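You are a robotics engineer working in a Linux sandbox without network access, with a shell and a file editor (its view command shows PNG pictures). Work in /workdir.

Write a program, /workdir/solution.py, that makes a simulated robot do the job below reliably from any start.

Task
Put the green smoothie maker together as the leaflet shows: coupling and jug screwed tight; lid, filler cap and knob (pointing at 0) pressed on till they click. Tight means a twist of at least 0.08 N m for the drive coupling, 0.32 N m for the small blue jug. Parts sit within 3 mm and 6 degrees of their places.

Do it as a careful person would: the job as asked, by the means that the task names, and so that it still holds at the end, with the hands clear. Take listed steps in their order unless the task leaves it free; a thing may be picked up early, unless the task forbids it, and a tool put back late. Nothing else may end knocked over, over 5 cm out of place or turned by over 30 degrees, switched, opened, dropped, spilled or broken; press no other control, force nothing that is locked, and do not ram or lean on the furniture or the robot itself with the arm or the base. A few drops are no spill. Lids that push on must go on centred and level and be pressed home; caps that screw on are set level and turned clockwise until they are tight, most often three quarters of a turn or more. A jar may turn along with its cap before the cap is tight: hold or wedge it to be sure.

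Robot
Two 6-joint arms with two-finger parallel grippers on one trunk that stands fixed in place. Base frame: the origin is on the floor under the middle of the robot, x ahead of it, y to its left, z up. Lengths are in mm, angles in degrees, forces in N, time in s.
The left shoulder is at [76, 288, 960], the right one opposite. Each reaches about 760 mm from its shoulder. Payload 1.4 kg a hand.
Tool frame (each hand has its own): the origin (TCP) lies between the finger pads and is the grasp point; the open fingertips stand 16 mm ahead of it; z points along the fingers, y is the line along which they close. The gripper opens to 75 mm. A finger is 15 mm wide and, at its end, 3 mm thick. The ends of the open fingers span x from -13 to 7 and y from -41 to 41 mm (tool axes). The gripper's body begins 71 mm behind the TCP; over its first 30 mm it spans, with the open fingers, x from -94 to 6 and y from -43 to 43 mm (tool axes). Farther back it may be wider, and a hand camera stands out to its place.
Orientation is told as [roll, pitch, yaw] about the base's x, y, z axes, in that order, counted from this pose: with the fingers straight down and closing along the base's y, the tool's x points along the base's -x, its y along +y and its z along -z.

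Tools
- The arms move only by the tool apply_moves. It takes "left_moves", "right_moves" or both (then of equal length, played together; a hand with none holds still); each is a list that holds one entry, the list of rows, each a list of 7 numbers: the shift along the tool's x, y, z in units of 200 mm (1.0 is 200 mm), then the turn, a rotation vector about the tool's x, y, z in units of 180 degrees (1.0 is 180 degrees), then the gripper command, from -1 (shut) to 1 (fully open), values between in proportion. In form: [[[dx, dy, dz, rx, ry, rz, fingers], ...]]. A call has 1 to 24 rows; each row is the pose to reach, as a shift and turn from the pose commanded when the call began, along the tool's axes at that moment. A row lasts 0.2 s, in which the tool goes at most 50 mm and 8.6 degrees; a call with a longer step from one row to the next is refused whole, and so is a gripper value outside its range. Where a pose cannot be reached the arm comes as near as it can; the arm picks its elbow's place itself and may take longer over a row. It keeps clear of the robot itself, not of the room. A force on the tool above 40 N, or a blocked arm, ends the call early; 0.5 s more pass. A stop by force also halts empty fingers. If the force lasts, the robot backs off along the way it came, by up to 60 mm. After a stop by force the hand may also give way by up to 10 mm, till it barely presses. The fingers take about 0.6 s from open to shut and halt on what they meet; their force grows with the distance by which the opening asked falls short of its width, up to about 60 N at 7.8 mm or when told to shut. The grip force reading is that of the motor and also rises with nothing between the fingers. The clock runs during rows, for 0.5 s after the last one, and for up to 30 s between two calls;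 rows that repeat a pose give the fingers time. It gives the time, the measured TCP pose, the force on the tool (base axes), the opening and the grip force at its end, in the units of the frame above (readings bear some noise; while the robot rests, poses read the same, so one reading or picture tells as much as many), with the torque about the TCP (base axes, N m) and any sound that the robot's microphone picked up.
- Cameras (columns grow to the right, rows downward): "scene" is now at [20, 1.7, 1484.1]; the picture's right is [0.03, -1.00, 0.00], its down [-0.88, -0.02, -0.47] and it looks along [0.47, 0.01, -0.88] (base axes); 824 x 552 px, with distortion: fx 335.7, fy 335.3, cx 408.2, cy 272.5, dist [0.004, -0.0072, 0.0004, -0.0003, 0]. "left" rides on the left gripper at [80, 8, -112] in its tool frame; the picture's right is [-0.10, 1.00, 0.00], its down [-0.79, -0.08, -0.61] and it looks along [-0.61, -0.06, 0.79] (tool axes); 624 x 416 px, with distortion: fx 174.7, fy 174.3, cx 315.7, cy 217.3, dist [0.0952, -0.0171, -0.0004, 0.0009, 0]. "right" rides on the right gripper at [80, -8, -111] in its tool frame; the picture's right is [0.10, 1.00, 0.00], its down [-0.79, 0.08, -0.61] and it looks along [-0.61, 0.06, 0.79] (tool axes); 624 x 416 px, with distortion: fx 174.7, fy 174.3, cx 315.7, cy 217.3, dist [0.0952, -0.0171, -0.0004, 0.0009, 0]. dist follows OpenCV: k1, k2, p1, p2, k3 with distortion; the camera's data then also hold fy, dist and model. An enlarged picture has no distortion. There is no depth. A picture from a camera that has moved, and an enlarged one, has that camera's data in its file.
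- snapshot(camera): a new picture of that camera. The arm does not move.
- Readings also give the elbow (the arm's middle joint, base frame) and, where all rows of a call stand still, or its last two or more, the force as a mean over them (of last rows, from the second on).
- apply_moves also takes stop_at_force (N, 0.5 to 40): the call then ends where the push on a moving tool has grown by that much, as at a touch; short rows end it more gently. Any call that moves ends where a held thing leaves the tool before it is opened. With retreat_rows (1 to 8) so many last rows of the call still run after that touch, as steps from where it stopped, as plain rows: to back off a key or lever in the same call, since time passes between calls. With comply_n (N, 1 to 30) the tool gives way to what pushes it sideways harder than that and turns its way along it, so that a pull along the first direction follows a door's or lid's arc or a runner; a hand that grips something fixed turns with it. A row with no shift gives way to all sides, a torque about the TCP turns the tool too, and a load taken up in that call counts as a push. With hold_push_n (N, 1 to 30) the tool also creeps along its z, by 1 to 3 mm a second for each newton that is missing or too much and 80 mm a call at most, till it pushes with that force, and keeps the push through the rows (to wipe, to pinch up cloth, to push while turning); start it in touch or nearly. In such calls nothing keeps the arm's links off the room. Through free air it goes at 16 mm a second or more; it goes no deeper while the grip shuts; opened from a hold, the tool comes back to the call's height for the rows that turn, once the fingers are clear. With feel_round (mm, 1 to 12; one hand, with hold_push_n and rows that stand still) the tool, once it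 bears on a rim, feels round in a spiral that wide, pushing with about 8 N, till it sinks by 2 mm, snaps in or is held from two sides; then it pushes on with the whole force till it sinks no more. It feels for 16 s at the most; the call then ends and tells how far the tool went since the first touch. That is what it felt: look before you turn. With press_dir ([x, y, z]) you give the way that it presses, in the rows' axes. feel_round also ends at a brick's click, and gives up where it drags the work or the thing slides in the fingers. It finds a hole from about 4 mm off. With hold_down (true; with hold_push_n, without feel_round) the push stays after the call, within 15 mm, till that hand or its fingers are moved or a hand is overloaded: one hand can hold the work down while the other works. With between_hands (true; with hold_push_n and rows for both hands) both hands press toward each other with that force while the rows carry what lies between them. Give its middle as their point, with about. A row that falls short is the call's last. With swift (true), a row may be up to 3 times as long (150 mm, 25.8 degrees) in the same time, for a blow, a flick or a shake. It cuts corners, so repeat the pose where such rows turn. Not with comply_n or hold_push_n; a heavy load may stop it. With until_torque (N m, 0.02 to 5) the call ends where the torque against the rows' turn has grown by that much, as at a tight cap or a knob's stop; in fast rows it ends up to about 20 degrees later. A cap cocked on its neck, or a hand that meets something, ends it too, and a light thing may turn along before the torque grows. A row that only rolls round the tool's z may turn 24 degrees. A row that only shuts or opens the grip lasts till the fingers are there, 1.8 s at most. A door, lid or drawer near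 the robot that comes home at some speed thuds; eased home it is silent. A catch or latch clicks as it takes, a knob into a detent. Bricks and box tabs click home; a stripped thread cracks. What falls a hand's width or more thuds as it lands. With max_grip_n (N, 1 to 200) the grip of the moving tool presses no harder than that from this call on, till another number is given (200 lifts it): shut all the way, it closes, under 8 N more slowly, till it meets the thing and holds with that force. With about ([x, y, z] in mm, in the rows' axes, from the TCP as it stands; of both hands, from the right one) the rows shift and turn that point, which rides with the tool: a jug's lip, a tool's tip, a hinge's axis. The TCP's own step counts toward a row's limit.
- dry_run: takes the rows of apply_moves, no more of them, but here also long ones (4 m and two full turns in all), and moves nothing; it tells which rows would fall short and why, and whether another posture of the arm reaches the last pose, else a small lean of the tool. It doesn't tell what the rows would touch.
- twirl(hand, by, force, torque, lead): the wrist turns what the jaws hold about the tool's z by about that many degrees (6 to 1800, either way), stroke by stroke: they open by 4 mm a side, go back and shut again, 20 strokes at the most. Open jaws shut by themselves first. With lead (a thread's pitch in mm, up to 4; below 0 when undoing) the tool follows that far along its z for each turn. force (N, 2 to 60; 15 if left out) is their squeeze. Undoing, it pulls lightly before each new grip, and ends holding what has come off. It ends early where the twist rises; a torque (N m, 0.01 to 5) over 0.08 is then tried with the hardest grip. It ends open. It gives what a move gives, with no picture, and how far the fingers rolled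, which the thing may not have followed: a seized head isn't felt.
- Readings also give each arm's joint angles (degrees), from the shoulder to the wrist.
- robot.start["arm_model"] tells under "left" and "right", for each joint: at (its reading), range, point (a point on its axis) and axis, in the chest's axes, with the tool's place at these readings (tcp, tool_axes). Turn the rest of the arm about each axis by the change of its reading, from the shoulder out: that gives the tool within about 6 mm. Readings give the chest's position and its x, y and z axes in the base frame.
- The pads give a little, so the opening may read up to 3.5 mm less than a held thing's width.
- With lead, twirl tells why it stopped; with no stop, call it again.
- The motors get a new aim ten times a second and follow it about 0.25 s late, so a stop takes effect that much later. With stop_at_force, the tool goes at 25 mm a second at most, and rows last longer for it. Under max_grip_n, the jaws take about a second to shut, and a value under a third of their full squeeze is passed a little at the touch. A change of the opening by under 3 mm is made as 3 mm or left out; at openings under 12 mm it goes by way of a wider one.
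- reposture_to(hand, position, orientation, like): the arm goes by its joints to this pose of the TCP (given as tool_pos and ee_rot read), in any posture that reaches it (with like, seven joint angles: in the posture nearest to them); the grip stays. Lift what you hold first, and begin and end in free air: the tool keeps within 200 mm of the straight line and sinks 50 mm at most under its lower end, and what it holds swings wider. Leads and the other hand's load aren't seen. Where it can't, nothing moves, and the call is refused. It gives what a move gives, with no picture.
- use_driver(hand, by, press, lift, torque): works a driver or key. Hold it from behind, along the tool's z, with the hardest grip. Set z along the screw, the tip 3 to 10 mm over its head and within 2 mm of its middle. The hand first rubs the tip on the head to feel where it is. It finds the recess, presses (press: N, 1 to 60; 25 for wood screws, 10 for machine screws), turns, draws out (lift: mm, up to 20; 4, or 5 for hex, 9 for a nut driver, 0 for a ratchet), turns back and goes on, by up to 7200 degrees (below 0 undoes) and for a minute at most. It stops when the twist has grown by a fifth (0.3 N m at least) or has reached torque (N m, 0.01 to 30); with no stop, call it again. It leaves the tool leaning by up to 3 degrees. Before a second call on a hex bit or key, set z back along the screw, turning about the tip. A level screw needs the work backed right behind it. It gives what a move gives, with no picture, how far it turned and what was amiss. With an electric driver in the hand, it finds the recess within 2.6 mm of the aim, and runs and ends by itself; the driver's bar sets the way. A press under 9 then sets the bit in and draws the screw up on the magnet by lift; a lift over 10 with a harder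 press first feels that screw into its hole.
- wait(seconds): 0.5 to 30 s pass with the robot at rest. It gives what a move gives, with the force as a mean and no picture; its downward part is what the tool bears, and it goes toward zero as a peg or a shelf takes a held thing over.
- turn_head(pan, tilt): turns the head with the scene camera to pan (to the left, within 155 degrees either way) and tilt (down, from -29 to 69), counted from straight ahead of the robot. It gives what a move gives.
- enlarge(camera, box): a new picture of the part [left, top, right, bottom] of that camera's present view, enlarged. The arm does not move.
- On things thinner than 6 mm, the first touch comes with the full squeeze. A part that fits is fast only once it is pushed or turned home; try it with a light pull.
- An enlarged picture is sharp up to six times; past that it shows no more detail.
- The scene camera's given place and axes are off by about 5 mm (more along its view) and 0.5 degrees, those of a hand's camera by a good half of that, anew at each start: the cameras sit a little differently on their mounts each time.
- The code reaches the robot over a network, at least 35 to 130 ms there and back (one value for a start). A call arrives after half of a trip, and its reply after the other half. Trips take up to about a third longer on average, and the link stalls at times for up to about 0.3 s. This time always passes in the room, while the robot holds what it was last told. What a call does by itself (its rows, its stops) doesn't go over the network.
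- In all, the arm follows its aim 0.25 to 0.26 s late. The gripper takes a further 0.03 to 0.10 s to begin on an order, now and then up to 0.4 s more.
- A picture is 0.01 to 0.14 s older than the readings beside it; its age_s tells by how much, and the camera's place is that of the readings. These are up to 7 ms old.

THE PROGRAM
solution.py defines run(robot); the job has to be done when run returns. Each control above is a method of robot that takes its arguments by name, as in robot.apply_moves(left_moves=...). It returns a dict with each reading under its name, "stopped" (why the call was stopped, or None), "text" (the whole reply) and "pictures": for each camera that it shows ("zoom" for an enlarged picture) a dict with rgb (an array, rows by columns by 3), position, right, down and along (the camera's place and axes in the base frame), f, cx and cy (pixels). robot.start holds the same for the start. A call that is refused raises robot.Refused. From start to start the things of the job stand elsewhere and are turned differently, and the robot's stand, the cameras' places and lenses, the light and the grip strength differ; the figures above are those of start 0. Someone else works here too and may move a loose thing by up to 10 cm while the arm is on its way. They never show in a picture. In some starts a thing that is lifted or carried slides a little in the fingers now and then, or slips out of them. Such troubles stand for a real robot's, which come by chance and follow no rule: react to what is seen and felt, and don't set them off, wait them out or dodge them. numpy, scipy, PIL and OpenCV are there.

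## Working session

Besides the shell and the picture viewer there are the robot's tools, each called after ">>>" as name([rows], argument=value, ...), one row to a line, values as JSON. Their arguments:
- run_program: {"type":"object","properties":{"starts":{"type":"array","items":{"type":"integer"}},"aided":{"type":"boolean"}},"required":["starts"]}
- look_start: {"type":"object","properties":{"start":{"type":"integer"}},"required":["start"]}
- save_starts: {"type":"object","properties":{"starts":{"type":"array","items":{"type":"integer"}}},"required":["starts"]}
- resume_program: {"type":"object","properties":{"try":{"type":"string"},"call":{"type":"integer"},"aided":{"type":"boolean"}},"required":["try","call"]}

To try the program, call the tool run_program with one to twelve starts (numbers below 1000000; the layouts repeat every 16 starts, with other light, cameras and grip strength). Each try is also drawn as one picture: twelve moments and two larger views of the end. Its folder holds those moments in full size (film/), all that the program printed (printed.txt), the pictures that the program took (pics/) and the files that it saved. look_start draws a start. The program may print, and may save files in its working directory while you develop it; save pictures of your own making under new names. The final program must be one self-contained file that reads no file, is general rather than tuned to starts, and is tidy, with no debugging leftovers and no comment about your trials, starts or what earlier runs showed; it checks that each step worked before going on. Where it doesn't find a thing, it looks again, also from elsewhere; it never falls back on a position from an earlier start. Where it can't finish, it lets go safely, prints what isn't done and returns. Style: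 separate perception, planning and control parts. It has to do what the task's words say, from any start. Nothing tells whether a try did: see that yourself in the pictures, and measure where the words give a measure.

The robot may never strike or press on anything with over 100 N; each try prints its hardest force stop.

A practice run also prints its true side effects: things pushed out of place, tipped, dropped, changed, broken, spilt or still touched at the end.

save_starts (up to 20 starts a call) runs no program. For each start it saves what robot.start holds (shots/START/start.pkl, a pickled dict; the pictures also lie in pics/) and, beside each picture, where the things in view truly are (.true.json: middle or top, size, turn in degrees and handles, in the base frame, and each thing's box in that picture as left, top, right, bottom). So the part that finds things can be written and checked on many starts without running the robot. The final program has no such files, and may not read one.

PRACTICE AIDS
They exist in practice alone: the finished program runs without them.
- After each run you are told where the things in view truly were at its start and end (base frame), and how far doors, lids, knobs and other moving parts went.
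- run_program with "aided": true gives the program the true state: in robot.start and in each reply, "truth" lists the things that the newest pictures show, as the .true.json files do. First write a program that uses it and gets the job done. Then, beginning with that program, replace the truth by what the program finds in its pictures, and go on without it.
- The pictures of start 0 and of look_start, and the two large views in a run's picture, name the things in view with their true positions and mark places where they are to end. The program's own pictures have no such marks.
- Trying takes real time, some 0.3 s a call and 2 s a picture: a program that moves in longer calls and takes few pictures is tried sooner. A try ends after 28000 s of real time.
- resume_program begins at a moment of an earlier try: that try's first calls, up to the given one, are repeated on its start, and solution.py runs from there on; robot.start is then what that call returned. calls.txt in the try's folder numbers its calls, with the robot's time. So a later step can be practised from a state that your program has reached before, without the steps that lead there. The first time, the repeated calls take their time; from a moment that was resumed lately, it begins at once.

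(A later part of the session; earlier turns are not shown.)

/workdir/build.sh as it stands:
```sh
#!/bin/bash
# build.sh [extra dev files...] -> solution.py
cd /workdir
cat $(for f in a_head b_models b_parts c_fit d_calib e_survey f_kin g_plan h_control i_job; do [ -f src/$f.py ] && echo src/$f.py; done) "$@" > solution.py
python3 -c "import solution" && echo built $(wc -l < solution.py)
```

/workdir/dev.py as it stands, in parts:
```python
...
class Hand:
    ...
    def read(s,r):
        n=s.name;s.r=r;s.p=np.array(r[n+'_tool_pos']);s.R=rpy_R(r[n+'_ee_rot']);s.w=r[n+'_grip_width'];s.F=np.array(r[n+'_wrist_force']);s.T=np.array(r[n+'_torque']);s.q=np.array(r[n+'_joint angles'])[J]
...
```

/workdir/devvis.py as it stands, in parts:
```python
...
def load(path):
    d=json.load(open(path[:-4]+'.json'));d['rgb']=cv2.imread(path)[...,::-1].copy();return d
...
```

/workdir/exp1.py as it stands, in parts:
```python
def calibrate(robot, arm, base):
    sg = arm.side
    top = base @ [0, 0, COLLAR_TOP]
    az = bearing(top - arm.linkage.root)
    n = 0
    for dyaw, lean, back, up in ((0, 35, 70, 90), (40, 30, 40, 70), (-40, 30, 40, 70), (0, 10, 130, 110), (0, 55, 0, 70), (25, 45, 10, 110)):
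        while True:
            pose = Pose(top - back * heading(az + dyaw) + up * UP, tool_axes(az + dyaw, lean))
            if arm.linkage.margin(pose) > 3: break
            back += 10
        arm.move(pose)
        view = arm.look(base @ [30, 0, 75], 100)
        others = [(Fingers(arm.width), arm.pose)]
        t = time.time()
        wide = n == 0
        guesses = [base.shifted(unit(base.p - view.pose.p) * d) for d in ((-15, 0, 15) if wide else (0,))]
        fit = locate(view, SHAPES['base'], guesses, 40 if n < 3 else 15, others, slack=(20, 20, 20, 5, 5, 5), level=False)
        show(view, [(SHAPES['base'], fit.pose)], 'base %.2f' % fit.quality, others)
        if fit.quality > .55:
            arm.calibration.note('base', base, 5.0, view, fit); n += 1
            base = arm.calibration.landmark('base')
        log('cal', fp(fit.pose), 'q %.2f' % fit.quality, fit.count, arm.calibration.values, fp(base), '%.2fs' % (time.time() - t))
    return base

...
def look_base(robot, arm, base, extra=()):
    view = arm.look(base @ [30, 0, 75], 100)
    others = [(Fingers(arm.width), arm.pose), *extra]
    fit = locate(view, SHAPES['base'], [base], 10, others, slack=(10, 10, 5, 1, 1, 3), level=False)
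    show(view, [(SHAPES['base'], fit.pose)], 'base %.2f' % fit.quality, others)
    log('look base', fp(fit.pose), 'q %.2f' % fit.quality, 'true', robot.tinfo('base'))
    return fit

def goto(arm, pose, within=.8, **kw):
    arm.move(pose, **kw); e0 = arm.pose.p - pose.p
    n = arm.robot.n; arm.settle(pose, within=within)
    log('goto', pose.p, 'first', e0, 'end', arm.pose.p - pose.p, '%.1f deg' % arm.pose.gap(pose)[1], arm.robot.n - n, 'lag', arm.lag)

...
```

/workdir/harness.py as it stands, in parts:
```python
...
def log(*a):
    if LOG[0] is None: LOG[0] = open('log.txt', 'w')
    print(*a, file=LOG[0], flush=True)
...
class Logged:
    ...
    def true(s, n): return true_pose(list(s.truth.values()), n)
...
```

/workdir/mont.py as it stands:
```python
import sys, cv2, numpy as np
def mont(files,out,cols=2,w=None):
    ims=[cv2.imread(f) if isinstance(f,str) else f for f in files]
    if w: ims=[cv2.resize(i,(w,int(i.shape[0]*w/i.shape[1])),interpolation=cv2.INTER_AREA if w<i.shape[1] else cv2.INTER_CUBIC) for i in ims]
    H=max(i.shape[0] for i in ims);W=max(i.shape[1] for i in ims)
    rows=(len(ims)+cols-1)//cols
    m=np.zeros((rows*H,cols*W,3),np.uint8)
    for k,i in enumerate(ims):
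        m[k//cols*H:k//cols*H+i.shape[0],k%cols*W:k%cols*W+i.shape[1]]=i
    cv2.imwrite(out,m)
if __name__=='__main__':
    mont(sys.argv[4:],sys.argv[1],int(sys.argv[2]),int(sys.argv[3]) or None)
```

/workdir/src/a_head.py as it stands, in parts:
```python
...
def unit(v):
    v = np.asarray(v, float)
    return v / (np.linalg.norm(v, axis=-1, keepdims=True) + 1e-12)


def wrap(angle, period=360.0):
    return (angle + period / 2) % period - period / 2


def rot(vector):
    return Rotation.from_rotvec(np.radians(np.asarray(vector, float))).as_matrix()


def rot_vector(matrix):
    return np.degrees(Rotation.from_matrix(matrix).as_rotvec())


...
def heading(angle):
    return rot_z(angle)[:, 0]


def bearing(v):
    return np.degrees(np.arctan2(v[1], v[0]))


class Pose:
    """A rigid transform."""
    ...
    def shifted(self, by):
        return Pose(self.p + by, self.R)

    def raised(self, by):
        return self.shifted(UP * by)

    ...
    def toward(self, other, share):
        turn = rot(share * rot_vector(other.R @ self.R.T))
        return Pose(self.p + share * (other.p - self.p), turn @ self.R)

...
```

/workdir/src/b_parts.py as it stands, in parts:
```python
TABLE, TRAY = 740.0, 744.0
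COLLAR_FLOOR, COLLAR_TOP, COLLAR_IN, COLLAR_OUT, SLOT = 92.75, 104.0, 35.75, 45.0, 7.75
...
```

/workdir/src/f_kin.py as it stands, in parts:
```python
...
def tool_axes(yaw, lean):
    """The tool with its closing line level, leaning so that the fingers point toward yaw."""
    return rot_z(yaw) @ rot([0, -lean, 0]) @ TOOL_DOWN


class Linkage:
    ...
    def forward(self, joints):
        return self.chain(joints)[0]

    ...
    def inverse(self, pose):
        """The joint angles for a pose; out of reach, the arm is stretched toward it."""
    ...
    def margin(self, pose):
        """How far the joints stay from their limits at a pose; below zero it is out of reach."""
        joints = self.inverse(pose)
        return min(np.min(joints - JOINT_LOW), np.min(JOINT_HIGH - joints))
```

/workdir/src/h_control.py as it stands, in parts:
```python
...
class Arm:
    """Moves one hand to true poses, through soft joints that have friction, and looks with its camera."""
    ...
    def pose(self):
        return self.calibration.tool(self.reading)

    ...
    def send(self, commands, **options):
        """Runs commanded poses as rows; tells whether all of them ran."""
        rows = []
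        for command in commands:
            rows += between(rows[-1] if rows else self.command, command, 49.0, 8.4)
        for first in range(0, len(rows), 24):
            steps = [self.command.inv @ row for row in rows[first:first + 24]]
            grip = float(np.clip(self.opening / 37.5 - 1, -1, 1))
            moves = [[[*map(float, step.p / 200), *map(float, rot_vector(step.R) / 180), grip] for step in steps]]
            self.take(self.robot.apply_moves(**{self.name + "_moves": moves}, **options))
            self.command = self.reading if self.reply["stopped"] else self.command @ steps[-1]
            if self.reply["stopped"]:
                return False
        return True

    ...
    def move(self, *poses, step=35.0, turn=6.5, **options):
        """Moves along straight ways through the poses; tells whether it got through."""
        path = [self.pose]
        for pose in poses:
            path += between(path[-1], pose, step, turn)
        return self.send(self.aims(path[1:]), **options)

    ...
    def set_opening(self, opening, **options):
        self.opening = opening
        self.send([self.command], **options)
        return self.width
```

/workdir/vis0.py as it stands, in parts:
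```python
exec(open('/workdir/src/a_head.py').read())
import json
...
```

>>> run_program(starts=[6], aided=true)

```text
start 6: the program crashed; ended at 56 s after 56 calls; force stops 0; side effects: mini knob is still touched; picture: runs/009_start6/film.png
truly, at the start (base frame, mm): green motor base middle [512.0, -16.0, 792.0], turned -74.0 degrees; jug foot middle [569.0, 348.0, 760.0], turned 132.0 degrees; sealing ring middle [528.0, 180.0, 754.0], turned -90.0 degrees; speed knob middle [423.0, 336.0, 753.0], turned 1.0 degrees; drive coupling middle [433.0, 180.0, 750.0], turned -90.0 degrees; small blue jug middle [498.0, -355.0, 819.0], turned 90.0 degrees; small black lid middle [408.0, -221.0, 759.0], turned -90.0 degrees; yellow filler cap middle [383.0, -384.0, 758.0], turned -90.0 degrees; baking tray middle [488.0, 240.0, 746.0], turned -90.0 degrees; baking tray middle [453.0, -299.0, 746.0], turned -90.0 degrees
truly, at the end (base frame, mm): green motor base middle [566.0, -48.0, 792.0], turned -74.0 degrees; jug foot middle [569.0, 348.0, 760.0], turned 132.0 degrees; sealing ring middle [528.0, 180.0, 754.0], turned -90.0 degrees; speed knob middle [462.0, -40.0, 811.0], turned -78.0 degrees; drive coupling middle [433.0, 180.0, 750.0], turned -90.0 degrees; small blue jug middle [498.0, -355.0, 819.0], turned 90.0 degrees; small black lid middle [408.0, -221.0, 759.0], turned -90.0 degrees; yellow filler cap middle [383.0, -384.0, 758.0], turned -90.0 degrees; baking tray middle [453.0, -299.0, 746.0], turned -90.0 degrees; baking tray middle [488.0, 240.0, 746.0], turned -90.0 degrees; leaflet middle [793.0, 206.0, 873.0], turned -86.0 degrees
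Traceback (most recent call last):
  File "solution.py", line 901, in run
    goto(L, seat.raised(12) @ held.inv, step=8)
    ~~~~^^^^^^^^^^^^^^^^^^^^^^^^^^^^^^^^^^^^^^^
  File "solution.py", line 847, in goto
    n = arm.robot.n; arm.settle(pose, within=within)
                     ~~~~~~~~~~^^^^^^^^^^^^^^^^^^^^^
  File "solution.py", line 742, in settle
    self.move(pose)
    ~~~~~~~~~^^^^^^
  File "solution.py", line 734, in move
    return self.send(self.aims(path[1:]), **options)
           ~~~~~~~~~^^^^^^^^^^^^^^^^^^^^^^^^^^^^^^^^
  File "solution.py", line 704, in send
    rows += between(rows[-1] if rows else self.command, command, 49.0, 8.4)
            ~~~~~~~^^^^^^^^^^^^^^^^^^^^^^^^^^^^^^^^^^^^^^^^^^^^^^^^^^^^^^^^
  File "solution.py", line 644, in between
    distance, angle = start.gap(end)
                      ~~~~~~~~~^^^^^
  File "solution.py", line 94, in gap
    return np.linalg.norm(other.p - self.p), np.linalg.norm(rot_vector(other.R @ self.R.T))
                                                            ~~~~~~~~~~^^^^^^^^^^^^^^^^^^^^
  File "solution.py", line 33, in rot_vector
    return np.degrees(Rotation.from_matrix(matrix).as_rotvec())
                      ~~~~~~~~~~~~~~~~~~~~^^^^^^^^
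  File "scipy/spatial/transform/_rotation.pyx", line 1143, in scipy.spatial.transform._rotation.Rotation.from_matrix
ValueError: Non-positive determinant (left-handed or null coordinate frame) in rotation matrix 0: [[ 0.  0. -0.]
 [ 0.  0. -0.]
 [-0. -0.  0.]].
```

```bash
cd /workdir && cut -c1-230 runs/009_start6/log.txt; ls runs/009_start6/dbg; python3 mont.py pics/m.png 4 450 runs/009_start6/dbg/*.jpg
```

```text
  #1 t2.8 apply  r rows 11 p[ 230.5 -431.5  999.5] F[-0.7  1.4 -0.6] T[0.02, 0.01, -0.04] w75.0/0  
  #2 t5.1 apply  l rows 9 p[ 228.8  430.4 1000.5] F[-0.8 -1.2 -1.1] T[0.04, 0.01, 0.01] w75.0/0  
  #3 t6.2 turn_ {'pan': 0, 'tilt': 57}  
  #4 snapshot {'camera': 'scene'}
  #5 t9.7 apply  l rows 14 p[485.   32.  934.1] F[-2.6  0.8 -0.2] T[-0.01, 0.01, 0.0] w75.0/0  
  #6 enlarge {'camera': 'left', 'box': [167, 50, 425, 222]}
cal [544.9  -6.9 734.2] yaw -165.1 tilt 2.1 q 0.94 566 [-0.6 -1.   1.2 -1.6  1.   0.6 -0.2 -0.7 -0.6 -0.1  0.   0. ] [551.1  -8.5 740. ] yaw -165.5 tilt 0.0 0.36s
  #7 t12.2 apply  l rows 7 p[505.9  -7.9 911.7] F[-3.4  3.3 -0.8] T[0.04, 0.02, -0.03] w75.0/0  
  #8 enlarge {'camera': 'left', 'box': [153, 28, 460, 232]}
cal [552.   -4.8 742.3] yaw -165.1 tilt 0.5 q 0.95 471 [-0.7 -0.1  0.3 -2.1  1.3  0.2 -0.6 -0.7 -3.6  0.2 -0.   0. ] [553.3  -9.4 740. ] yaw -164.9 tilt 0.0 0.19s
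  #9 t15.7 apply  l rows 13 p[527.1  37.5 915.9] F[-4.2  1.9 -1.3] T[0.01, -0.02, 0.02] w75.0/0  
  #10 enlarge {'camera': 'left', 'box': [171, 70, 422, 238]}
cal [597.2 -16.3 753.1] yaw -168.0 tilt 1.9 q 0.36 635 [-0.7 -0.1  0.3 -2.1  1.3  0.2 -0.6 -0.7 -3.6  0.2 -0.   0. ] [553.3  -9.4 740. ] yaw -164.9 tilt 0.0 0.17s
  #11 t17.8 apply  l rows 7 p[430.9  69.4 953.8] F[ 0.6  0.2 -2.2] T[-0.04, -0.01, -0.07] w75.0/0  
  #12 enlarge {'camera': 'left', 'box': [227, 149, 390, 258]}
cal [575.5 -19.6 761.6] yaw -165.3 tilt 3.4 q 0.39 673 [-0.7 -0.1  0.3 -2.1  1.3  0.2 -0.6 -0.7 -3.6  0.2 -0.   0. ] [553.3  -9.4 740. ] yaw -164.9 tilt 0.0 0.15s
  #13 t20.0 apply  l rows 7 p[542.6  -3.3 912.4] F[ 0.6 -0.2  0.5] T[0.0, 0.04, -0.01] w75.0/0  
  #14 enlarge {'camera': 'left', 'box': [0, 0, 559, 372]}
cal [555.9  -3.1 760.8] yaw -163.7 tilt 1.6 q 0.41 452 [-0.7 -0.1  0.3 -2.1  1.3  0.2 -0.6 -0.7 -3.6  0.2 -0.   0. ] [553.3  -9.4 740. ] yaw -164.9 tilt 0.0 0.12s
  #15 t21.8 apply  l rows 5 p[532.9   1.8 951.5] F[-3.9  3.3  0. ] T[0.01, 0.0, -0.05] w75.0/0  
  #16 enlarge {'camera': 'left', 'box': [43, 0, 528, 323]}
cal [564.3 -29.  759.1] yaw -165.6 tilt 2.8 q 0.37 444 [-0.7 -0.1  0.3 -2.1  1.3  0.2 -0.6 -0.7 -3.6  0.2 -0.   0. ] [553.3  -9.4 740. ] yaw -164.9 tilt 0.0 0.13s
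turn -75.92506778713528 -39.6736396894672 5.663706258020569
(np.float64(17.9), 90, 20)
  #17 t26.1 apply  l rows 17 p[413.1 335.3 913.5] F[-1.3 -0.3  0.2] T[0.03, -0.01, -0.02] w75.0/0  
  #18 t27.3 apply  l rows 3 p[415.8 334.9 814.9] F[0.5 0.2 1.8] T[-0.05, 0.01, 0.02] w55.0/0  
  #19 t28.0 apply  l rows 1 p[414.6 336.3 813.3] F[-0.6  0.  -0.1] T[-0.01, -0.03, 0.02] w55.0/0  
  #20 t28.8 apply  l rows 1 p[417.6 334.4 814.1] F[-0.6 -0.2 -0.7] T[0.02, -0.02, -0.03] w55.0/0  
  #21 t29.6 apply  l rows 1 p[415.5 336.1 815.7] F[-0.2 -0.1 -0.6] T[-0.04, -0.03, 0.01] w55.0/0  
  #22 t30.3 apply  l rows 1 p[415.1 334.5 813.5] F[1.7 0.6 0.7] T[-0.01, 0.04, -0.03] w55.0/0  
  #23 t31.1 apply  l rows 1 p[414.3 336.  814. ] F[-2.2  0.   0.6] T[0.0, -0.02, 0.02] w55.0/0  
goto [423. 336. 814.] first [ 0.  -0.9  0.8] end [-1.5  0.2 -0.1] 0.3 deg 5 lag [ 0.1 -0.  -1.   0.4 -0.2  0.1]
  #24 enlarge {'camera': 'left', 'box': [255, 123, 369, 199]}
look knob [430.1 338.3 743.2] yaw -177.1 tilt 0.3 q 0.95 true knob [423. 336. 744.] yaw -179.0 tilt 0
  #25 t32.0 apply  l rows 1 p[423.7 334.7 790.9] F[-1.4  0.9 -0.6] T[0.03, 0.02, -0.01] w55.0/0  
  #26 t32.9 apply  l rows 1 p[421.3 333.3 788.8] F[0.5 0.6 0.4] T[0.02, 0.02, 0.01] w55.0/0  
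  #27 t33.7 apply  l rows 1 p[422.1 333.7 788.8] F[1.6 0.1 1.1] T[-0.01, 0.02, -0.01] w55.0/0  
  #28 t34.4 apply  l rows 1 p[422.5 333.8 789.2] F[ 0.4  0.3 -0.4] T[-0.02, 0.01, 0.0] w55.0/0  
goto [430.1 334.2 789.6] first [0.8 0.6 1.3] end [-0.4 -0.3 -0.4] 0.2 deg 3 lag [-0.1 -0.9  0.3 -0.3  0.5 -0.1]
  #29 enlarge {'camera': 'left', 'box': [263, 148, 367, 217]}
look knob [430.  336.1 742.7] yaw -176.6 tilt 0.5 q 0.94 true knob [423. 336. 744.] yaw -179.0 tilt 0
  #30 t35.9 apply  l rows 4 p[421.4 333.  763.8] F[0.7 0.5 0.3] T[0.0, 0.03, 0.0] w55.0/0  
  #31 t36.7 apply  l rows 1 p[422.7 330.7 763.5] F[ 0.9 -0.1 -0.7] T[-0.02, -0.01, -0.03] w55.0/0  
  #32 t37.5 apply  l rows 1 p[422.4 332.2 763.9] F[ 1.9 -0.2 -2. ] T[-0.01, 0.01, 0.0] w55.0/0  
goto [430.  332.  764.1] first [-1.4  1.1 -0.4] end [-0.4  0.3 -0.2] 0.2 deg 2 lag [ 0.2 -0.9  0.6 -0.7  0.3  0.4]
  #33 enlarge {'camera': 'left', 'box': [263, 168, 367, 238]}
look knob [430.4 337.8 742.3] yaw -176.2 tilt 0.8 q 0.94 true knob [423. 336. 744.] yaw -179.0 tilt 0
  #34 t39.1 apply  l rows 1 p[421.3 332.  763.6] F[ 0.6  0.  -0.3] T[-0.04, -0.03, -0.01] w30.9/51  
  #35 enlarge {'camera': 'left', 'box': [262, 170, 366, 239]}
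look knob [428.7 338.  742.4] yaw -176.5 tilt 0.8 q 0.92 true knob [421. 336. 744.] yaw -179.0 tilt 0
held [ 1.4 -0.1 22. ]
  #36 t40.1 apply  l rows 2 p[423.6 332.4 824.9] F[ 0.1  0.6 -1.4] T[-0.05, -0.02, -0.01] w30.9/50  
  #37 enlarge {'camera': 'left', 'box': [264, 170, 368, 239]}
look knob [431.1 338.  803.4] yaw -176.5 tilt 1.2 q 0.91 true knob [424. 336. 805.] yaw -179.0 tilt 0
held [ 1.4 -0.  22.1] [-0.1  0.4 -0. ]
  #38 t43.4 apply  l rows 13 p[451.1 -27.1 862.3] F[-2.7  2.6 -0.3] T[-0.01, -0.06, 0.05] w30.9/50  
  #39 t44.2 apply  l rows 1 p[450.6 -27.2 829.7] F[ 1.8 -1.1  0.8] T[0.0, 0.09, -0.02] w30.9/51  
  #40 t44.9 apply  l rows 1 p[452.3 -28.2 828.4] F[-4.   2.1 -0.2] T[-0.03, 0.01, -0.01] w30.9/51  
  #41 t45.7 apply  l rows 1 p[450.5 -28.  826.7] F[ 3.3 -2.5  0.6] T[0.0, 0.03, 0.01] w30.9/50  
  #42 t46.4 apply  l rows 1 p[450.9 -26.1 828.4] F[-1.   1.1 -1.1] T[-0.03, 0.0, 0.01] w30.9/51  
  #43 t47.2 apply  l rows 1 p[452.9 -31.1 832.8] F[ 0.6 -0.5 -0.8] T[0.02, 0.02, 0.04] w30.9/51  
  #44 t48.0 apply  l rows 1 p[452.8 -28.1 829.2] F[ 1.7 -1.4  0. ] T[0.01, 0.0, 0.0] w30.9/51  
goto [456.2 -35.  830.6] first [-1.1  1.3 -0.1] end [ 1.   0.4 -0.6] 0.3 deg 5 lag [ 0.  -0.2  0.4 -0.8  0.3  0.3]
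  #45 enlarge {'camera': 'left', 'box': [197, 149, 451, 318]}
look base [560.4 -18.2 747.6] yaw -165.7 tilt 0.3 q 0.28 true base [600.1 -38.2 740. ] yaw -164.0 tilt 0
  #46 t49.2 apply  l rows 2 p[458.1 -36.  821.1] F[-1.4  1.7 -0.4] T[-0.01, 0.0, 0.02] w30.9/51  
  #47 t49.9 apply  l rows 1 p[457.6 -34.9 814.8] F[ 1.5 -1.4  0.7] T[0.02, 0.01, -0.02] w30.9/51  
  #48 t50.9 apply  l rows 1 p[456.  -33.9 810.3] F[ 3.3 -2.8 -0.3] T[-0.02, 0.01, 0.06] w30.9/51  
  #49 t51.6 apply  l rows 1 p[456.6 -33.4 810.2] F[ 1.5 -0.9 -1. ] T[0.01, 0.03, -0.01] w30.9/51  
  #50 t52.5 apply  l rows 1 p[461.2 -38.  830.2] F[ 1.2 -1.1 -0.1] T[0.03, 0.05, -0.01] w30.9/51  
  #51 t53.2 apply  l rows 1 p[460.4 -36.2 823.7] F[ 1.2  0.  -0.2] T[-0.01, -0.01, -0.02] w30.9/51  
goto [463.1 -42.2 818.6] first [-0.6 -0.4  3.3] end [ 1.7 -0.7  5.8] 0.3 deg 5 lag [  0.8  13.1  25.2 -82.3 -14.1 -31. ]
  #52 enlarge {'camera': 'left', 'box': [264, 170, 368, 239]}
look knob [470.6 -42.2 803.3] yaw 104.9 tilt 0.8 q 0.93 true knob [463. -41. 801.] yaw 101.0 tilt 1
held [ 1.6  0.  21.6] [-0.2  0.2 -0.4]
  #53 enlarge {'camera': 'left', 'box': [192, 156, 459, 333]}
look base [562.3 -19.4 753.5] yaw -164.7 tilt 0.4 q 0.41 true base [600.1 -38.2 740. ] yaw -164.0 tilt 0
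  #54 t54.4 apply  l rows 1 p[459.5 -35.4 824. ] F[ 2.2 -2.  -0.4] T[0.03, 0.03, 0.01] w30.9/51  
  #55 t55.2 apply  l rows 1 p[459.8 -36.3 823.9] F[-0.3  0.   1.1] T[0.02, 0.0, -0.04] w30.9/51  
  #56 t56.0 apply  l rows 1 p[459.7 -36.2 823.8] F[ 0.2 -0.3  0.1] T[0.02, 0.02, -0.03] w30.9/51  
001_base.jpg
002_base.jpg
003_base.jpg
004_base.jpg
005_base.jpg
006_base.jpg
007_knob.jpg
008_knob.jpg
009_knob.jpg
010_knob.jpg
011_knob.jpg
012_base.jpg
013_knob.jpg
014_base.jpg
```

```bash
cd /workdir && python3 mont.py pics/m.png 4 400 runs/009_start6/dbg/00[1-4]*.jpg runs/009_start6/dbg/01[0-3]*.jpg
```

```text
(no output)
```

View /workdir/pics/m.png

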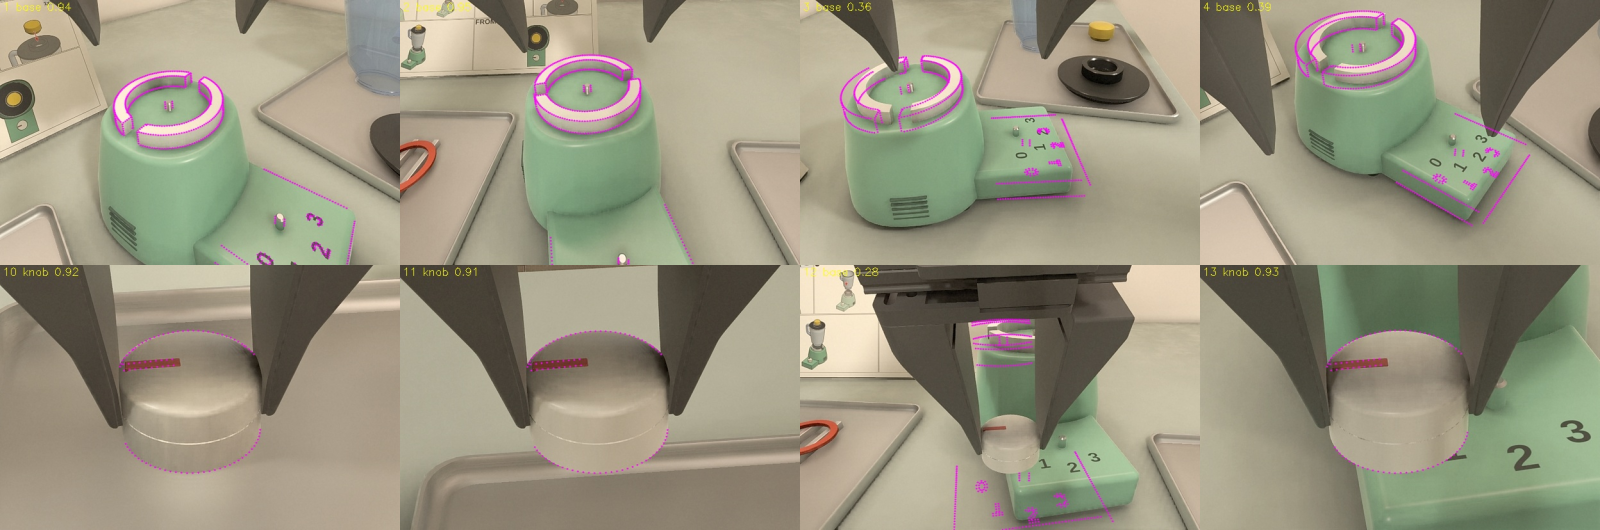

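```bash
cd /workdir && python3 - <<'EOF'
s=open('src/h_control.py').read()
s=s.replace("self.command @ steps[-1]","rows[first + len(steps) - 1]")
open('src/h_control.py','w').write(s)
s=open('src/a_head.py').read()
s=s.replace("""        turn = rot(share * rot_vector(other.R @ self.R.T))
        return Pose(self.p + share * (other.p - self.p), turn @ self.R)""","""        turn = rot((1 - share) * rot_vector(self.R @ other.R.T))
        return Pose(self.p + share * (other.p - self.p), turn @ other.R)""")
open('src/a_head.py','w').write(s)
s=open('exp1.py').read()
s=s.replace("""        wide = n == 0
""","""        wide = n == 0
        robot.snapshot(camera='scene') if robot.true('base') is None else None
""")
s+='''
def toe_pose(point, yaw, lean, toe_z):
    R = tool_axes(yaw, lean)
    p = np.array(point, float) - R @ [0, 0, 8]
    p[2] = toe_z - (R @ [7, 0, 16])[2]
    return Pose(p, R)
def park(robot):
    L, R = Arm(robot, 'left'), Arm(robot, 'right')
    R.move(Pose([230, -430, 1000], tool_axes(0, 0)))
    L.move(Pose([230, 430, 1000], tool_axes(0, 0)))
    robot.turn_head(pan=0, tilt=57); robot.snapshot(camera='scene')
    return L, R
'''
open('exp1.py','w').write(s)
EOF
cat > exp_pull.py <<'EOF'

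def run(robot):
    robot = Logged(robot)
    L, R = park(robot)
    A = R
    A.move(Pose([300, -300, 1060], tool_axes(20, 30)))
    base = calibrate(robot, A, robot.true('base'))
    az = bearing(base.p - A.linkage.root)
    best = None
    for lean in range(20, 70, 5):
        for y in np.arange(az - 50, az + 50, 5):
            for s in (-1, 1):
                g = toe_pose(base.p + 40.4 * heading(y + 90 * s), y, lean, TABLE + COLLAR_FLOOR + 2)
                off = abs(wrap(y - base.yaw, 180))
                m = min(A.linkage.margin(g), A.linkage.margin(g.raised(30)), 10) - lean * .1 - abs(y - az) * .03 - max(0, 28 - off)
                if best is None or m > best[0]: best = (m, y, lean, s)
    log(best); _, y, lean, s = best
    def G(): return toe_pose(base.p + 40.4 * heading(y + 90 * s), y, lean, base.p[2] + COLLAR_FLOOR + 2)
    A.opening = 34
    goto(A, G().raised(35), 2)
    base = look_base(robot, A, base).pose
    goto(A, G(), 1.5, step=10)
    look_base(robot, A, base)
    A.set_opening(0)
    start = A.pose
    way = unit(np.array([440, -40, 0]) - base.p * [1, 1, 0])
    for d in (15, 30, 50, 70, 90, 110):
        A.move(start.shifted(way * d), step=8)
        look_base(robot, A, A.pose @ start.inv @ base)
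        log(d, A.pose.p - start.p, rot_vector(A.pose.R @ start.R.T))
    start = A.pose
    for d in (10, 20, 30):
        A.move(start.raised(d), step=8)
        look_base(robot, A, A.pose @ start.inv @ base)
        log(d, A.pose.p - start.p, rot_vector(A.pose.R @ start.R.T))
    A.move(start, step=8)
    A.set_opening(34)
    A.move(A.pose.raised(70))
    c = A.linkage.inverse(A.command); data = []
    for k in [*np.arange(0, 2.01, .2), *np.arange(1.8, -2.01, -.2), *np.arange(-1.8, 1.01, .2)]:
        A.send([A.linkage.forward(c + k * np.array([.5, -1, 1, -.7, .7, .7]))]); data.append((A.linkage.inverse(A.command) - c, A.linkage.inverse(A.reading) - c))
    pickle.dump(data, open('hyst.pkl', 'wb'))
EOF
./build.sh harness.py exp1.py exp_pull.py
```

```text
built 911
```

>>> run_program(starts=[1,9,13], aided=true)

```text
start 1: the program ran to its end; ended at 82 s after 96 calls; force stops 0; side effects: none; picture: runs/010_start1/film.png
truly, at the start (base frame, mm): green motor base middle [609.0, -7.0, 792.0], turned -86.0 degrees; jug foot middle [592.0, 282.0, 760.0], turned 75.0 degrees; sealing ring middle [575.0, 179.0, 754.0], turned -87.0 degrees; speed knob middle [454.0, 260.0, 753.0], turned -32.0 degrees; drive coupling middle [480.0, 173.0, 750.0], turned -87.0 degrees; small blue jug middle [614.0, -336.0, 819.0], turned 96.0 degrees; small black lid middle [510.0, -213.0, 759.0], turned -84.0 degrees; yellow filler cap middle [503.0, -378.0, 758.0], turned -84.0 degrees; baking tray middle [563.0, -285.0, 746.0], turned -84.0 degrees; baking tray middle [531.0, 236.0, 746.0], turned -87.0 degrees
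truly, at the end (base frame, mm): green motor base middle [514.0, -30.0, 792.0], turned -87.0 degrees; jug foot middle [592.0, 282.0, 760.0], turned 75.0 degrees; sealing ring middle [575.0, 179.0, 754.0], turned -87.0 degrees; speed knob middle [454.0, 260.0, 753.0], turned -32.0 degrees; drive coupling middle [480.0, 173.0, 750.0], turned -87.0 degrees; small blue jug middle [614.0, -336.0, 819.0], turned 96.0 degrees; small black lid middle [510.0, -213.0, 759.0], turned -84.0 degrees; yellow filler cap middle [503.0, -378.0, 758.0], turned -84.0 degrees; baking tray middle [531.0, 236.0, 746.0], turned -87.0 degrees; baking tray middle [563.0, -285.0, 746.0], turned -84.0 degrees; leaflet middle [892.0, 130.0, 873.0], turned -92.0 degrees

start 9: the program ran to its end; ended at 90 s after 93 calls; force stops 0; side effects: none; picture: runs/010_start9/film.png
truly, at the start (base frame, mm): green motor base middle [582.0, -69.0, 792.0], turned 95.0 degrees; jug foot middle [598.0, 254.0, 760.0], turned -40.0 degrees; sealing ring middle [552.0, 120.0, 754.0], turned -96.0 degrees; speed knob middle [455.0, 320.0, 753.0], turned -125.0 degrees; drive coupling middle [457.0, 130.0, 750.0], turned -96.0 degrees; small blue jug middle [617.0, -389.0, 819.0], turned 104.0 degrees; small black lid middle [497.0, -280.0, 759.0], turned -76.0 degrees; yellow filler cap middle [512.0, -444.0, 758.0], turned -76.0 degrees; baking tray middle [518.0, 184.0, 746.0], turned -96.0 degrees; baking tray middle [559.0, -345.0, 746.0], turned -76.0 degrees
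truly, at the end (base frame, mm): green motor base middle [491.0, -50.0, 792.0], turned 97.0 degrees; jug foot middle [598.0, 254.0, 760.0], turned -40.0 degrees; sealing ring middle [552.0, 120.0, 754.0], turned -96.0 degrees; speed knob middle [455.0, 320.0, 753.0], turned -125.0 degrees; drive coupling middle [457.0, 130.0, 750.0], turned -96.0 degrees; small blue jug middle [617.0, -389.0, 819.0], turned 104.0 degrees; small black lid middle [497.0, -280.0, 759.0], turned -76.0 degrees; yellow filler cap middle [512.0, -444.0, 758.0], turned -76.0 degrees; baking tray middle [518.0, 184.0, 746.0], turned -96.0 degrees; baking tray middle [559.0, -345.0, 746.0], turned -76.0 degrees; leaflet middle [858.0, 126.0, 873.0], turned -76.0 degrees

start 13: the program ran to its end; ended at 81 s after 92 calls; force stops 0; side effects: none; picture: runs/010_start13/film.png
truly, at the start (base frame, mm): green motor base middle [584.0, 47.0, 792.0], turned -86.0 degrees; jug foot middle [568.0, 349.0, 760.0], turned -73.0 degrees; sealing ring middle [562.0, 229.0, 754.0], turned -93.0 degrees; speed knob middle [432.0, 347.0, 753.0], turned 133.0 degrees; drive coupling middle [467.0, 234.0, 750.0], turned -93.0 degrees; small blue jug middle [609.0, -277.0, 819.0], turned 86.0 degrees; small black lid middle [528.0, -137.0, 759.0], turned -94.0 degrees; yellow filler cap middle [493.0, -298.0, 758.0], turned -94.0 degrees; baking tray middle [568.0, -217.0, 746.0], turned -94.0 degrees; baking tray middle [525.0, 291.0, 746.0], turned -93.0 degrees
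truly, at the end (base frame, mm): green motor base middle [500.0, -6.0, 792.0], turned -92.0 degrees; jug foot middle [568.0, 349.0, 760.0], turned -73.0 degrees; sealing ring middle [562.0, 229.0, 754.0], turned -93.0 degrees; speed knob middle [432.0, 347.0, 753.0], turned 133.0 degrees; drive coupling middle [467.0, 234.0, 750.0], turned -93.0 degrees; small blue jug middle [609.0, -282.0, 819.0], turned 87.0 degrees; small black lid middle [525.0, -143.0, 759.0], turned -93.0 degrees; yellow filler cap middle [492.0, -304.0, 758.0], turned -93.0 degrees; baking tray middle [566.0, -223.0, 746.0], turned -93.0 degrees; baking tray middle [525.0, 291.0, 746.0], turned -93.0 degrees; leaflet middle [817.0, 290.0, 873.0], turned -85.0 degrees
```

```bash
cd /workdir && for s in 1 9; do grep -n -A75 "^(np" runs/010_start$s/log.txt | grep -v enlarge | grep -A34 "w[0-9]\.[0-9]/[3-6]" | head -30 | cut -c1-170; echo; done; grep "^cal" runs/010_start9/log.txt | cut -c1-200; python3 - <<'EOF'
import pickle,numpy as np,cv2
im=np.full((600,1500,3),255,np.uint8)
for r,s in enumerate((1,9,13)):
    d=np.array(pickle.load(open(f'/workdir/runs/010_start{s}/hyst.pkl','rb')))
    for j in range(6):
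        x=(np.arange(len(d))*5+j*250+10);
        for k,c in ((0,(0,0,255)),(1,(255,0,0))):
            y=100+200*r-d[:,k,j]*45
            cv2.polylines(im,[np.c_[x,y].astype(np.int32)],False,c,1,cv2.LINE_AA)
        for g in range(-2,3): cv2.line(im,(j*250,100+200*r+45*g),(j*250+6,100+200*r+45*g),(0,0,0))
cv2.imwrite('/workdir/pics/h.png',im)
EOF
```

```text
40-  #29 t30.8 apply  r rows 1 p[613.4  32.3 857.3] F[-2.9 -1.  -0.5] T[0.08, 0.0, -0.08] w9.2/58  
41-  #30 t31.7 apply  r rows 2 p[611.6  31.7 859.9] F[ 7.4  2.6 -1.7] T[-0.12, 0.37, 0.27] w9.2/57  
43-look base [638.9  -2.8 742.3] yaw -176.6 tilt 1.2 q 0.84 true base [644.4  -4.9 740. ] yaw -175.0 tilt 1
44-15 [-1.8 -1.1  1.5] [ 1.4 -2.6 -0.3]
45-  #32 t33.3 apply  r rows 4 p[601.1  29.9 859.4] F[ 8.6  2.8 -2.2] T[-0.02, 0.18, 0.24] w9.2/57  
47-look base [630.   -0.7 739.2] yaw -178.2 tilt 3.9 q 0.42 true base [633.4  -8.5 740. ] yaw -176.0 tilt 0
48-30 [-12.4  -3.    0.8] [ 1.4 -3.7 -0.6]
49-  #34 t35.0 apply  r rows 5 p[581.4  24.9 859.8] F[ 8.1  3.1 -3. ] T[0.06, 0.13, 0.17] w9.0/57  
51-look base [609.6  -7.2 739.2] yaw -177.9 tilt 3.8 q 0.40 true base [614.4 -13.5 740. ] yaw -176.0 tilt 0
52-50 [-32.4  -8.3   1. ] [ 1.5 -3.4 -0.7]
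53-  #36 t36.7 apply  r rows 5 p[563.6  20.5 859.6] F[ 6.3 -0.2 -2. ] T[0.11, -0.04, 0.19] w8.8/57  
55-look base [590.8 -14.2 739.5] yaw -179.5 tilt 3.7 q 0.49 true base [596.4 -17.5 740. ] yaw -176.0 tilt 0
56-70 [-50.5 -12.3   1.4] [ 1.2 -3.5 -0.8]
57-  #38 t38.5 apply  r rows 5 p[543.3  16.6 860.5] F[ 8.   1.3 -2.1] T[0.14, 0.04, 0.11] w8.5/57  
59-look base [570.6 -16.4 739.7] yaw -177.5 tilt 2.5 q 0.42 true base [576.5 -23.1 740. ] yaw -177.0 tilt 0
60-90 [-70.8 -16.7   2.1] [ 1.1 -3.2 -1. ]
61-  #40 t40.3 apply  r rows 5 p[524.5  13.5 860.6] F[ 9.2  3.  -3.6] T[0.01, 0.11, 0.14] w8.2/58  
63-look base [553.  -21.2 739.4] yaw -179.0 tilt 2.6 q 0.51 true base [557.5 -26.1 740. ] yaw -177.0 tilt 0
64-110 [-89.8 -19.7   2.5] [ 1.4 -2.9 -1.2]
65-  #42 t41.4 apply  r rows 2 p[524.5  12.4 861.9] F[ 4.2  1.  -8.4] T[0.06, -0.05, 0.06] w8.2/57  
67-look base [638.3  -2.2 731.3] yaw -177.1 tilt 0.5 q 0.29 true base [556.5 -26.1 740. ] yaw -177.0 tilt 0
68-10 [ 0.1 -0.9  1.4] [-0.1  0.3 -0. ]
69-  #44 t42.8 apply  r rows 3 p[521.1  10.6 862. ] F[ 2.2  0.7 -6.4] T[0.08, -0.06, 0.07] w8.2/57  
71-look base [625.4  -2.5 729. ] yaw -176.1 tilt 2.4 q 0.39 true base [551.5 -27.1 740. ] yaw -177.0 tilt 0
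72-20 [-3.8 -2.7  1.7] [-1.1  1.9 -0. ]
73-  #46 t44.3 apply  r rows 4 p[519.1  10.2 862.8] F[ 4.5  1.3 -7.4] T[0.08, 0.04, 0.16] w8.2/57  
75-look base [619.6  -3.  729. ] yaw -176.7 tilt 2.5 q 0.42 true base [549.5 -28.1 740. ] yaw -177.0 tilt 0
76-30 [-5.6 -3.4  2.7] [-1.6  2.6  0. ]
77-  #48 t45.5 apply  r rows 2 p[518.6  10.8 859.2] F[-5.3 -5.3  7.1] T[0.14, 0.03, 0.14] w8.2/56  
78-  #49 t46.5 apply  r rows 1 p[522.7  15.  861. ] F[0.7 0.5 0. ] T[0.01, 0.01, -0.02] w34.2/0  

37-  #26 t32.2 apply  r rows 1 p[524.2 -39.3 855. ] F[1.6 1.  0.1] T[0.01, 0.0, -0.13] w9.8/59  
38-  #27 t33.2 apply  r rows 2 p[522.2 -37.2 855.4] F[6.1 2.4 0.3] T[0.05, 0.21, -0.31] w9.4/59  
40-look base [548.4 -67.5 741.6] yaw 5.1 tilt 0.3 q 0.95 true base [546.6 -72.1 740. ] yaw 5.0 tilt 0
41-15 [-2.   1.8  0.2] [ 0.8 -1.5 -1.9]
42-  #29 t34.9 apply  r rows 4 p[520.3 -35.9 855.4] F[8.9 0.4 0.1] T[0.1, 0.26, -0.04] w9.4/59  
44-look base [552.1 -64.3 735.3] yaw 2.3 tilt 4.1 q 0.51 true base [546.6 -72.1 740. ] yaw 5.0 tilt 0
45-30 [-3.9  2.9 -0. ] [ 1.1 -4.2 -2.5]
46-  #31 t36.9 apply  r rows 6 p[500.7 -33.  854.2] F[ 5.1 -0.9 -0.1] T[0.07, -0.04, -0.01] w9.4/59  
48-look base [529.7 -62.9 741.1] yaw 4.4 tilt 4.4 q 0.55 true base [528.8 -67.3 740. ] yaw 7.0 tilt 0
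49-50 [-23.7   6.2  -0.8] [ 0.9 -4.2 -1.5]
50-  #33 t39.0 apply  r rows 6 p[483.7 -28.4 855. ] F[9.8 0.2 0.1] T[0.27, 0.1, 0.07] w9.4/59  
52-look base [515.3 -57.6 745.3] yaw 3.0 tilt 3.7 q 0.59 true base [511.7 -63.7 740. ] yaw 6.0 tilt 0
53-70 [-41.   10.3  -0.1] [ 0.9 -4.6 -1.8]
54-  #35 t41.1 apply  r rows 6 p[464.6 -22.2 854.8] F[ 7.3 -1.2  0.7] T[0.25, 0.08, 0.01] w9.4/59  
56-look base [494.9 -51.7 743.9] yaw 3.0 tilt 2.9 q 0.67 true base [491.7 -57.7 740. ] yaw 6.0 tilt 0
57-90 [-60.1  16.7  -0.6] [ 0.6 -4.4 -2.2]
58-  #37 t43.2 apply  r rows 6 p[445.9 -16.9 854.9] F[ 8.8 -1.  -0.6] T[0.26, 0.19, 0.02] w9.4/59  
60-look base [477.7 -46.  745.7] yaw 2.1 tilt 4.2 q 0.52 true base [473.7 -52.7 740. ] yaw 6.0 tilt 0
61-110 [-78.9  22.1  -0.2] [ 0.5 -4.5 -2.2]
62-  #39 t44.5 apply  r rows 2 p[445.1 -17.5 855.5] F[ 1.8 -0.1 -5.3] T[0.15, -0.06, 0.1] w9.4/59  
64-look base [538.1 -65.  730.6] yaw 5.1 tilt 0.7 q 0.36 true base [470.7 -51.7 740. ] yaw 6.0 tilt 0
65-10 [-0.8 -0.6  0.6] [ 0.   0.5 -0.1]
66-  #41 t46.0 apply  r rows 3 p[437.  -22.  857.4] F[ 0.  -1.  -7.8] T[0.22, 0.04, 0.14] w9.4/59  
68-look base [530.9 -67.9 740.4] yaw 5.4 tilt 3.0 q 0.30 true base [461.8 -55.3 740. ] yaw 7.0 tilt 1
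69-20 [-8.6 -5.2  2.5] [-1.4  2.6  0.5]
70-  #43 t47.8 apply  r rows 4 p[433.  -24.8 860.5] F[ -0.2  -1.4 -11.6] T[0.23, 0.09, 0.09] w9.4/59  
72-look base [524.2 -70.  744.4] yaw 5.2 tilt 4.4 q 0.30 true base [456.8 -56.3 739. ] yaw 7.0 tilt 2
73-30 [-12.9  -7.8   5.6] [-2.3  3.8  0.4]
74-  #45 t49.2 apply  r rows 3 p[432.  -21.5 856.1] F[ 1.9  1.5 -0.9] T[-0.05, 0.26, 0.18] w9.4/59  
75-  #46 t50.2 apply  r rows 1 p[443.4 -16.7 860.1] F[ 1.   0.1 -0.3] T[-0.01, 0.02, 0.0] w33.6/0  

cal [550.  -72.9 742.9] yaw 3.4 tilt 0.6 q 0.92 494 [-0.1 -0.2  1.  -1.   0.4  0.1  0.  -0.5 -0.3 -0.1  0.   0. ] [549.  -70.8 740. ] yaw 3.5 tilt 0.0 0.34s
cal [547.3 -72.  739.7] yaw 4.0 tilt 0.4 q 0.96 622 [-0.2 -0.3  1.3 -1.3  0.9 -0.5 -0.5 -0.4 -0.2  0.  -0.1 -0. ] [548.8 -70.9 740. ] yaw 4.4 tilt 0.0 0.20s
cal [550.4 -71.7 741.4] yaw 4.8 tilt 0.1 q 0.96 461 [-0.2  0.2  0.6 -1.1  1.1 -0.7 -0.8 -0.5 -0.7  0.  -0.1 -0.1] [550.4 -70.2 740. ] yaw 4.7 tilt 0.0 0.17s
cal [552.9 -72.6 739. ] yaw 4.7 tilt 0.2 q 0.92 541 [-0.2  0.1  0.4 -0.8  1.2 -1.5 -0.7 -2.  -0.6 -0.1  0.1  0.1] [550.1 -70.4 740. ] yaw 5.6 tilt 0.0 0.18s
cal [549.4 -73.  740.6] yaw 4.7 tilt 0.2 q 0.92 451 [-0.2  0.2  0.1 -0.4  1.2 -1.2 -0.4 -3.1 -0.6 -0.1  0.  -0. ] [549.5 -70.7 740. ] yaw 5.2 tilt 0.0 0.18s
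cal [550.3 -71.1 740.3] yaw 5.2 tilt 0.2 q 0.94 603 [-0.2  0.2  0.1 -0.4  1.1 -1.1 -0.3 -3.1 -0.5 -0.1  0.  -0. ] [549.3 -70.8 740. ] yaw 5.2 tilt 0.0 0.20s
```

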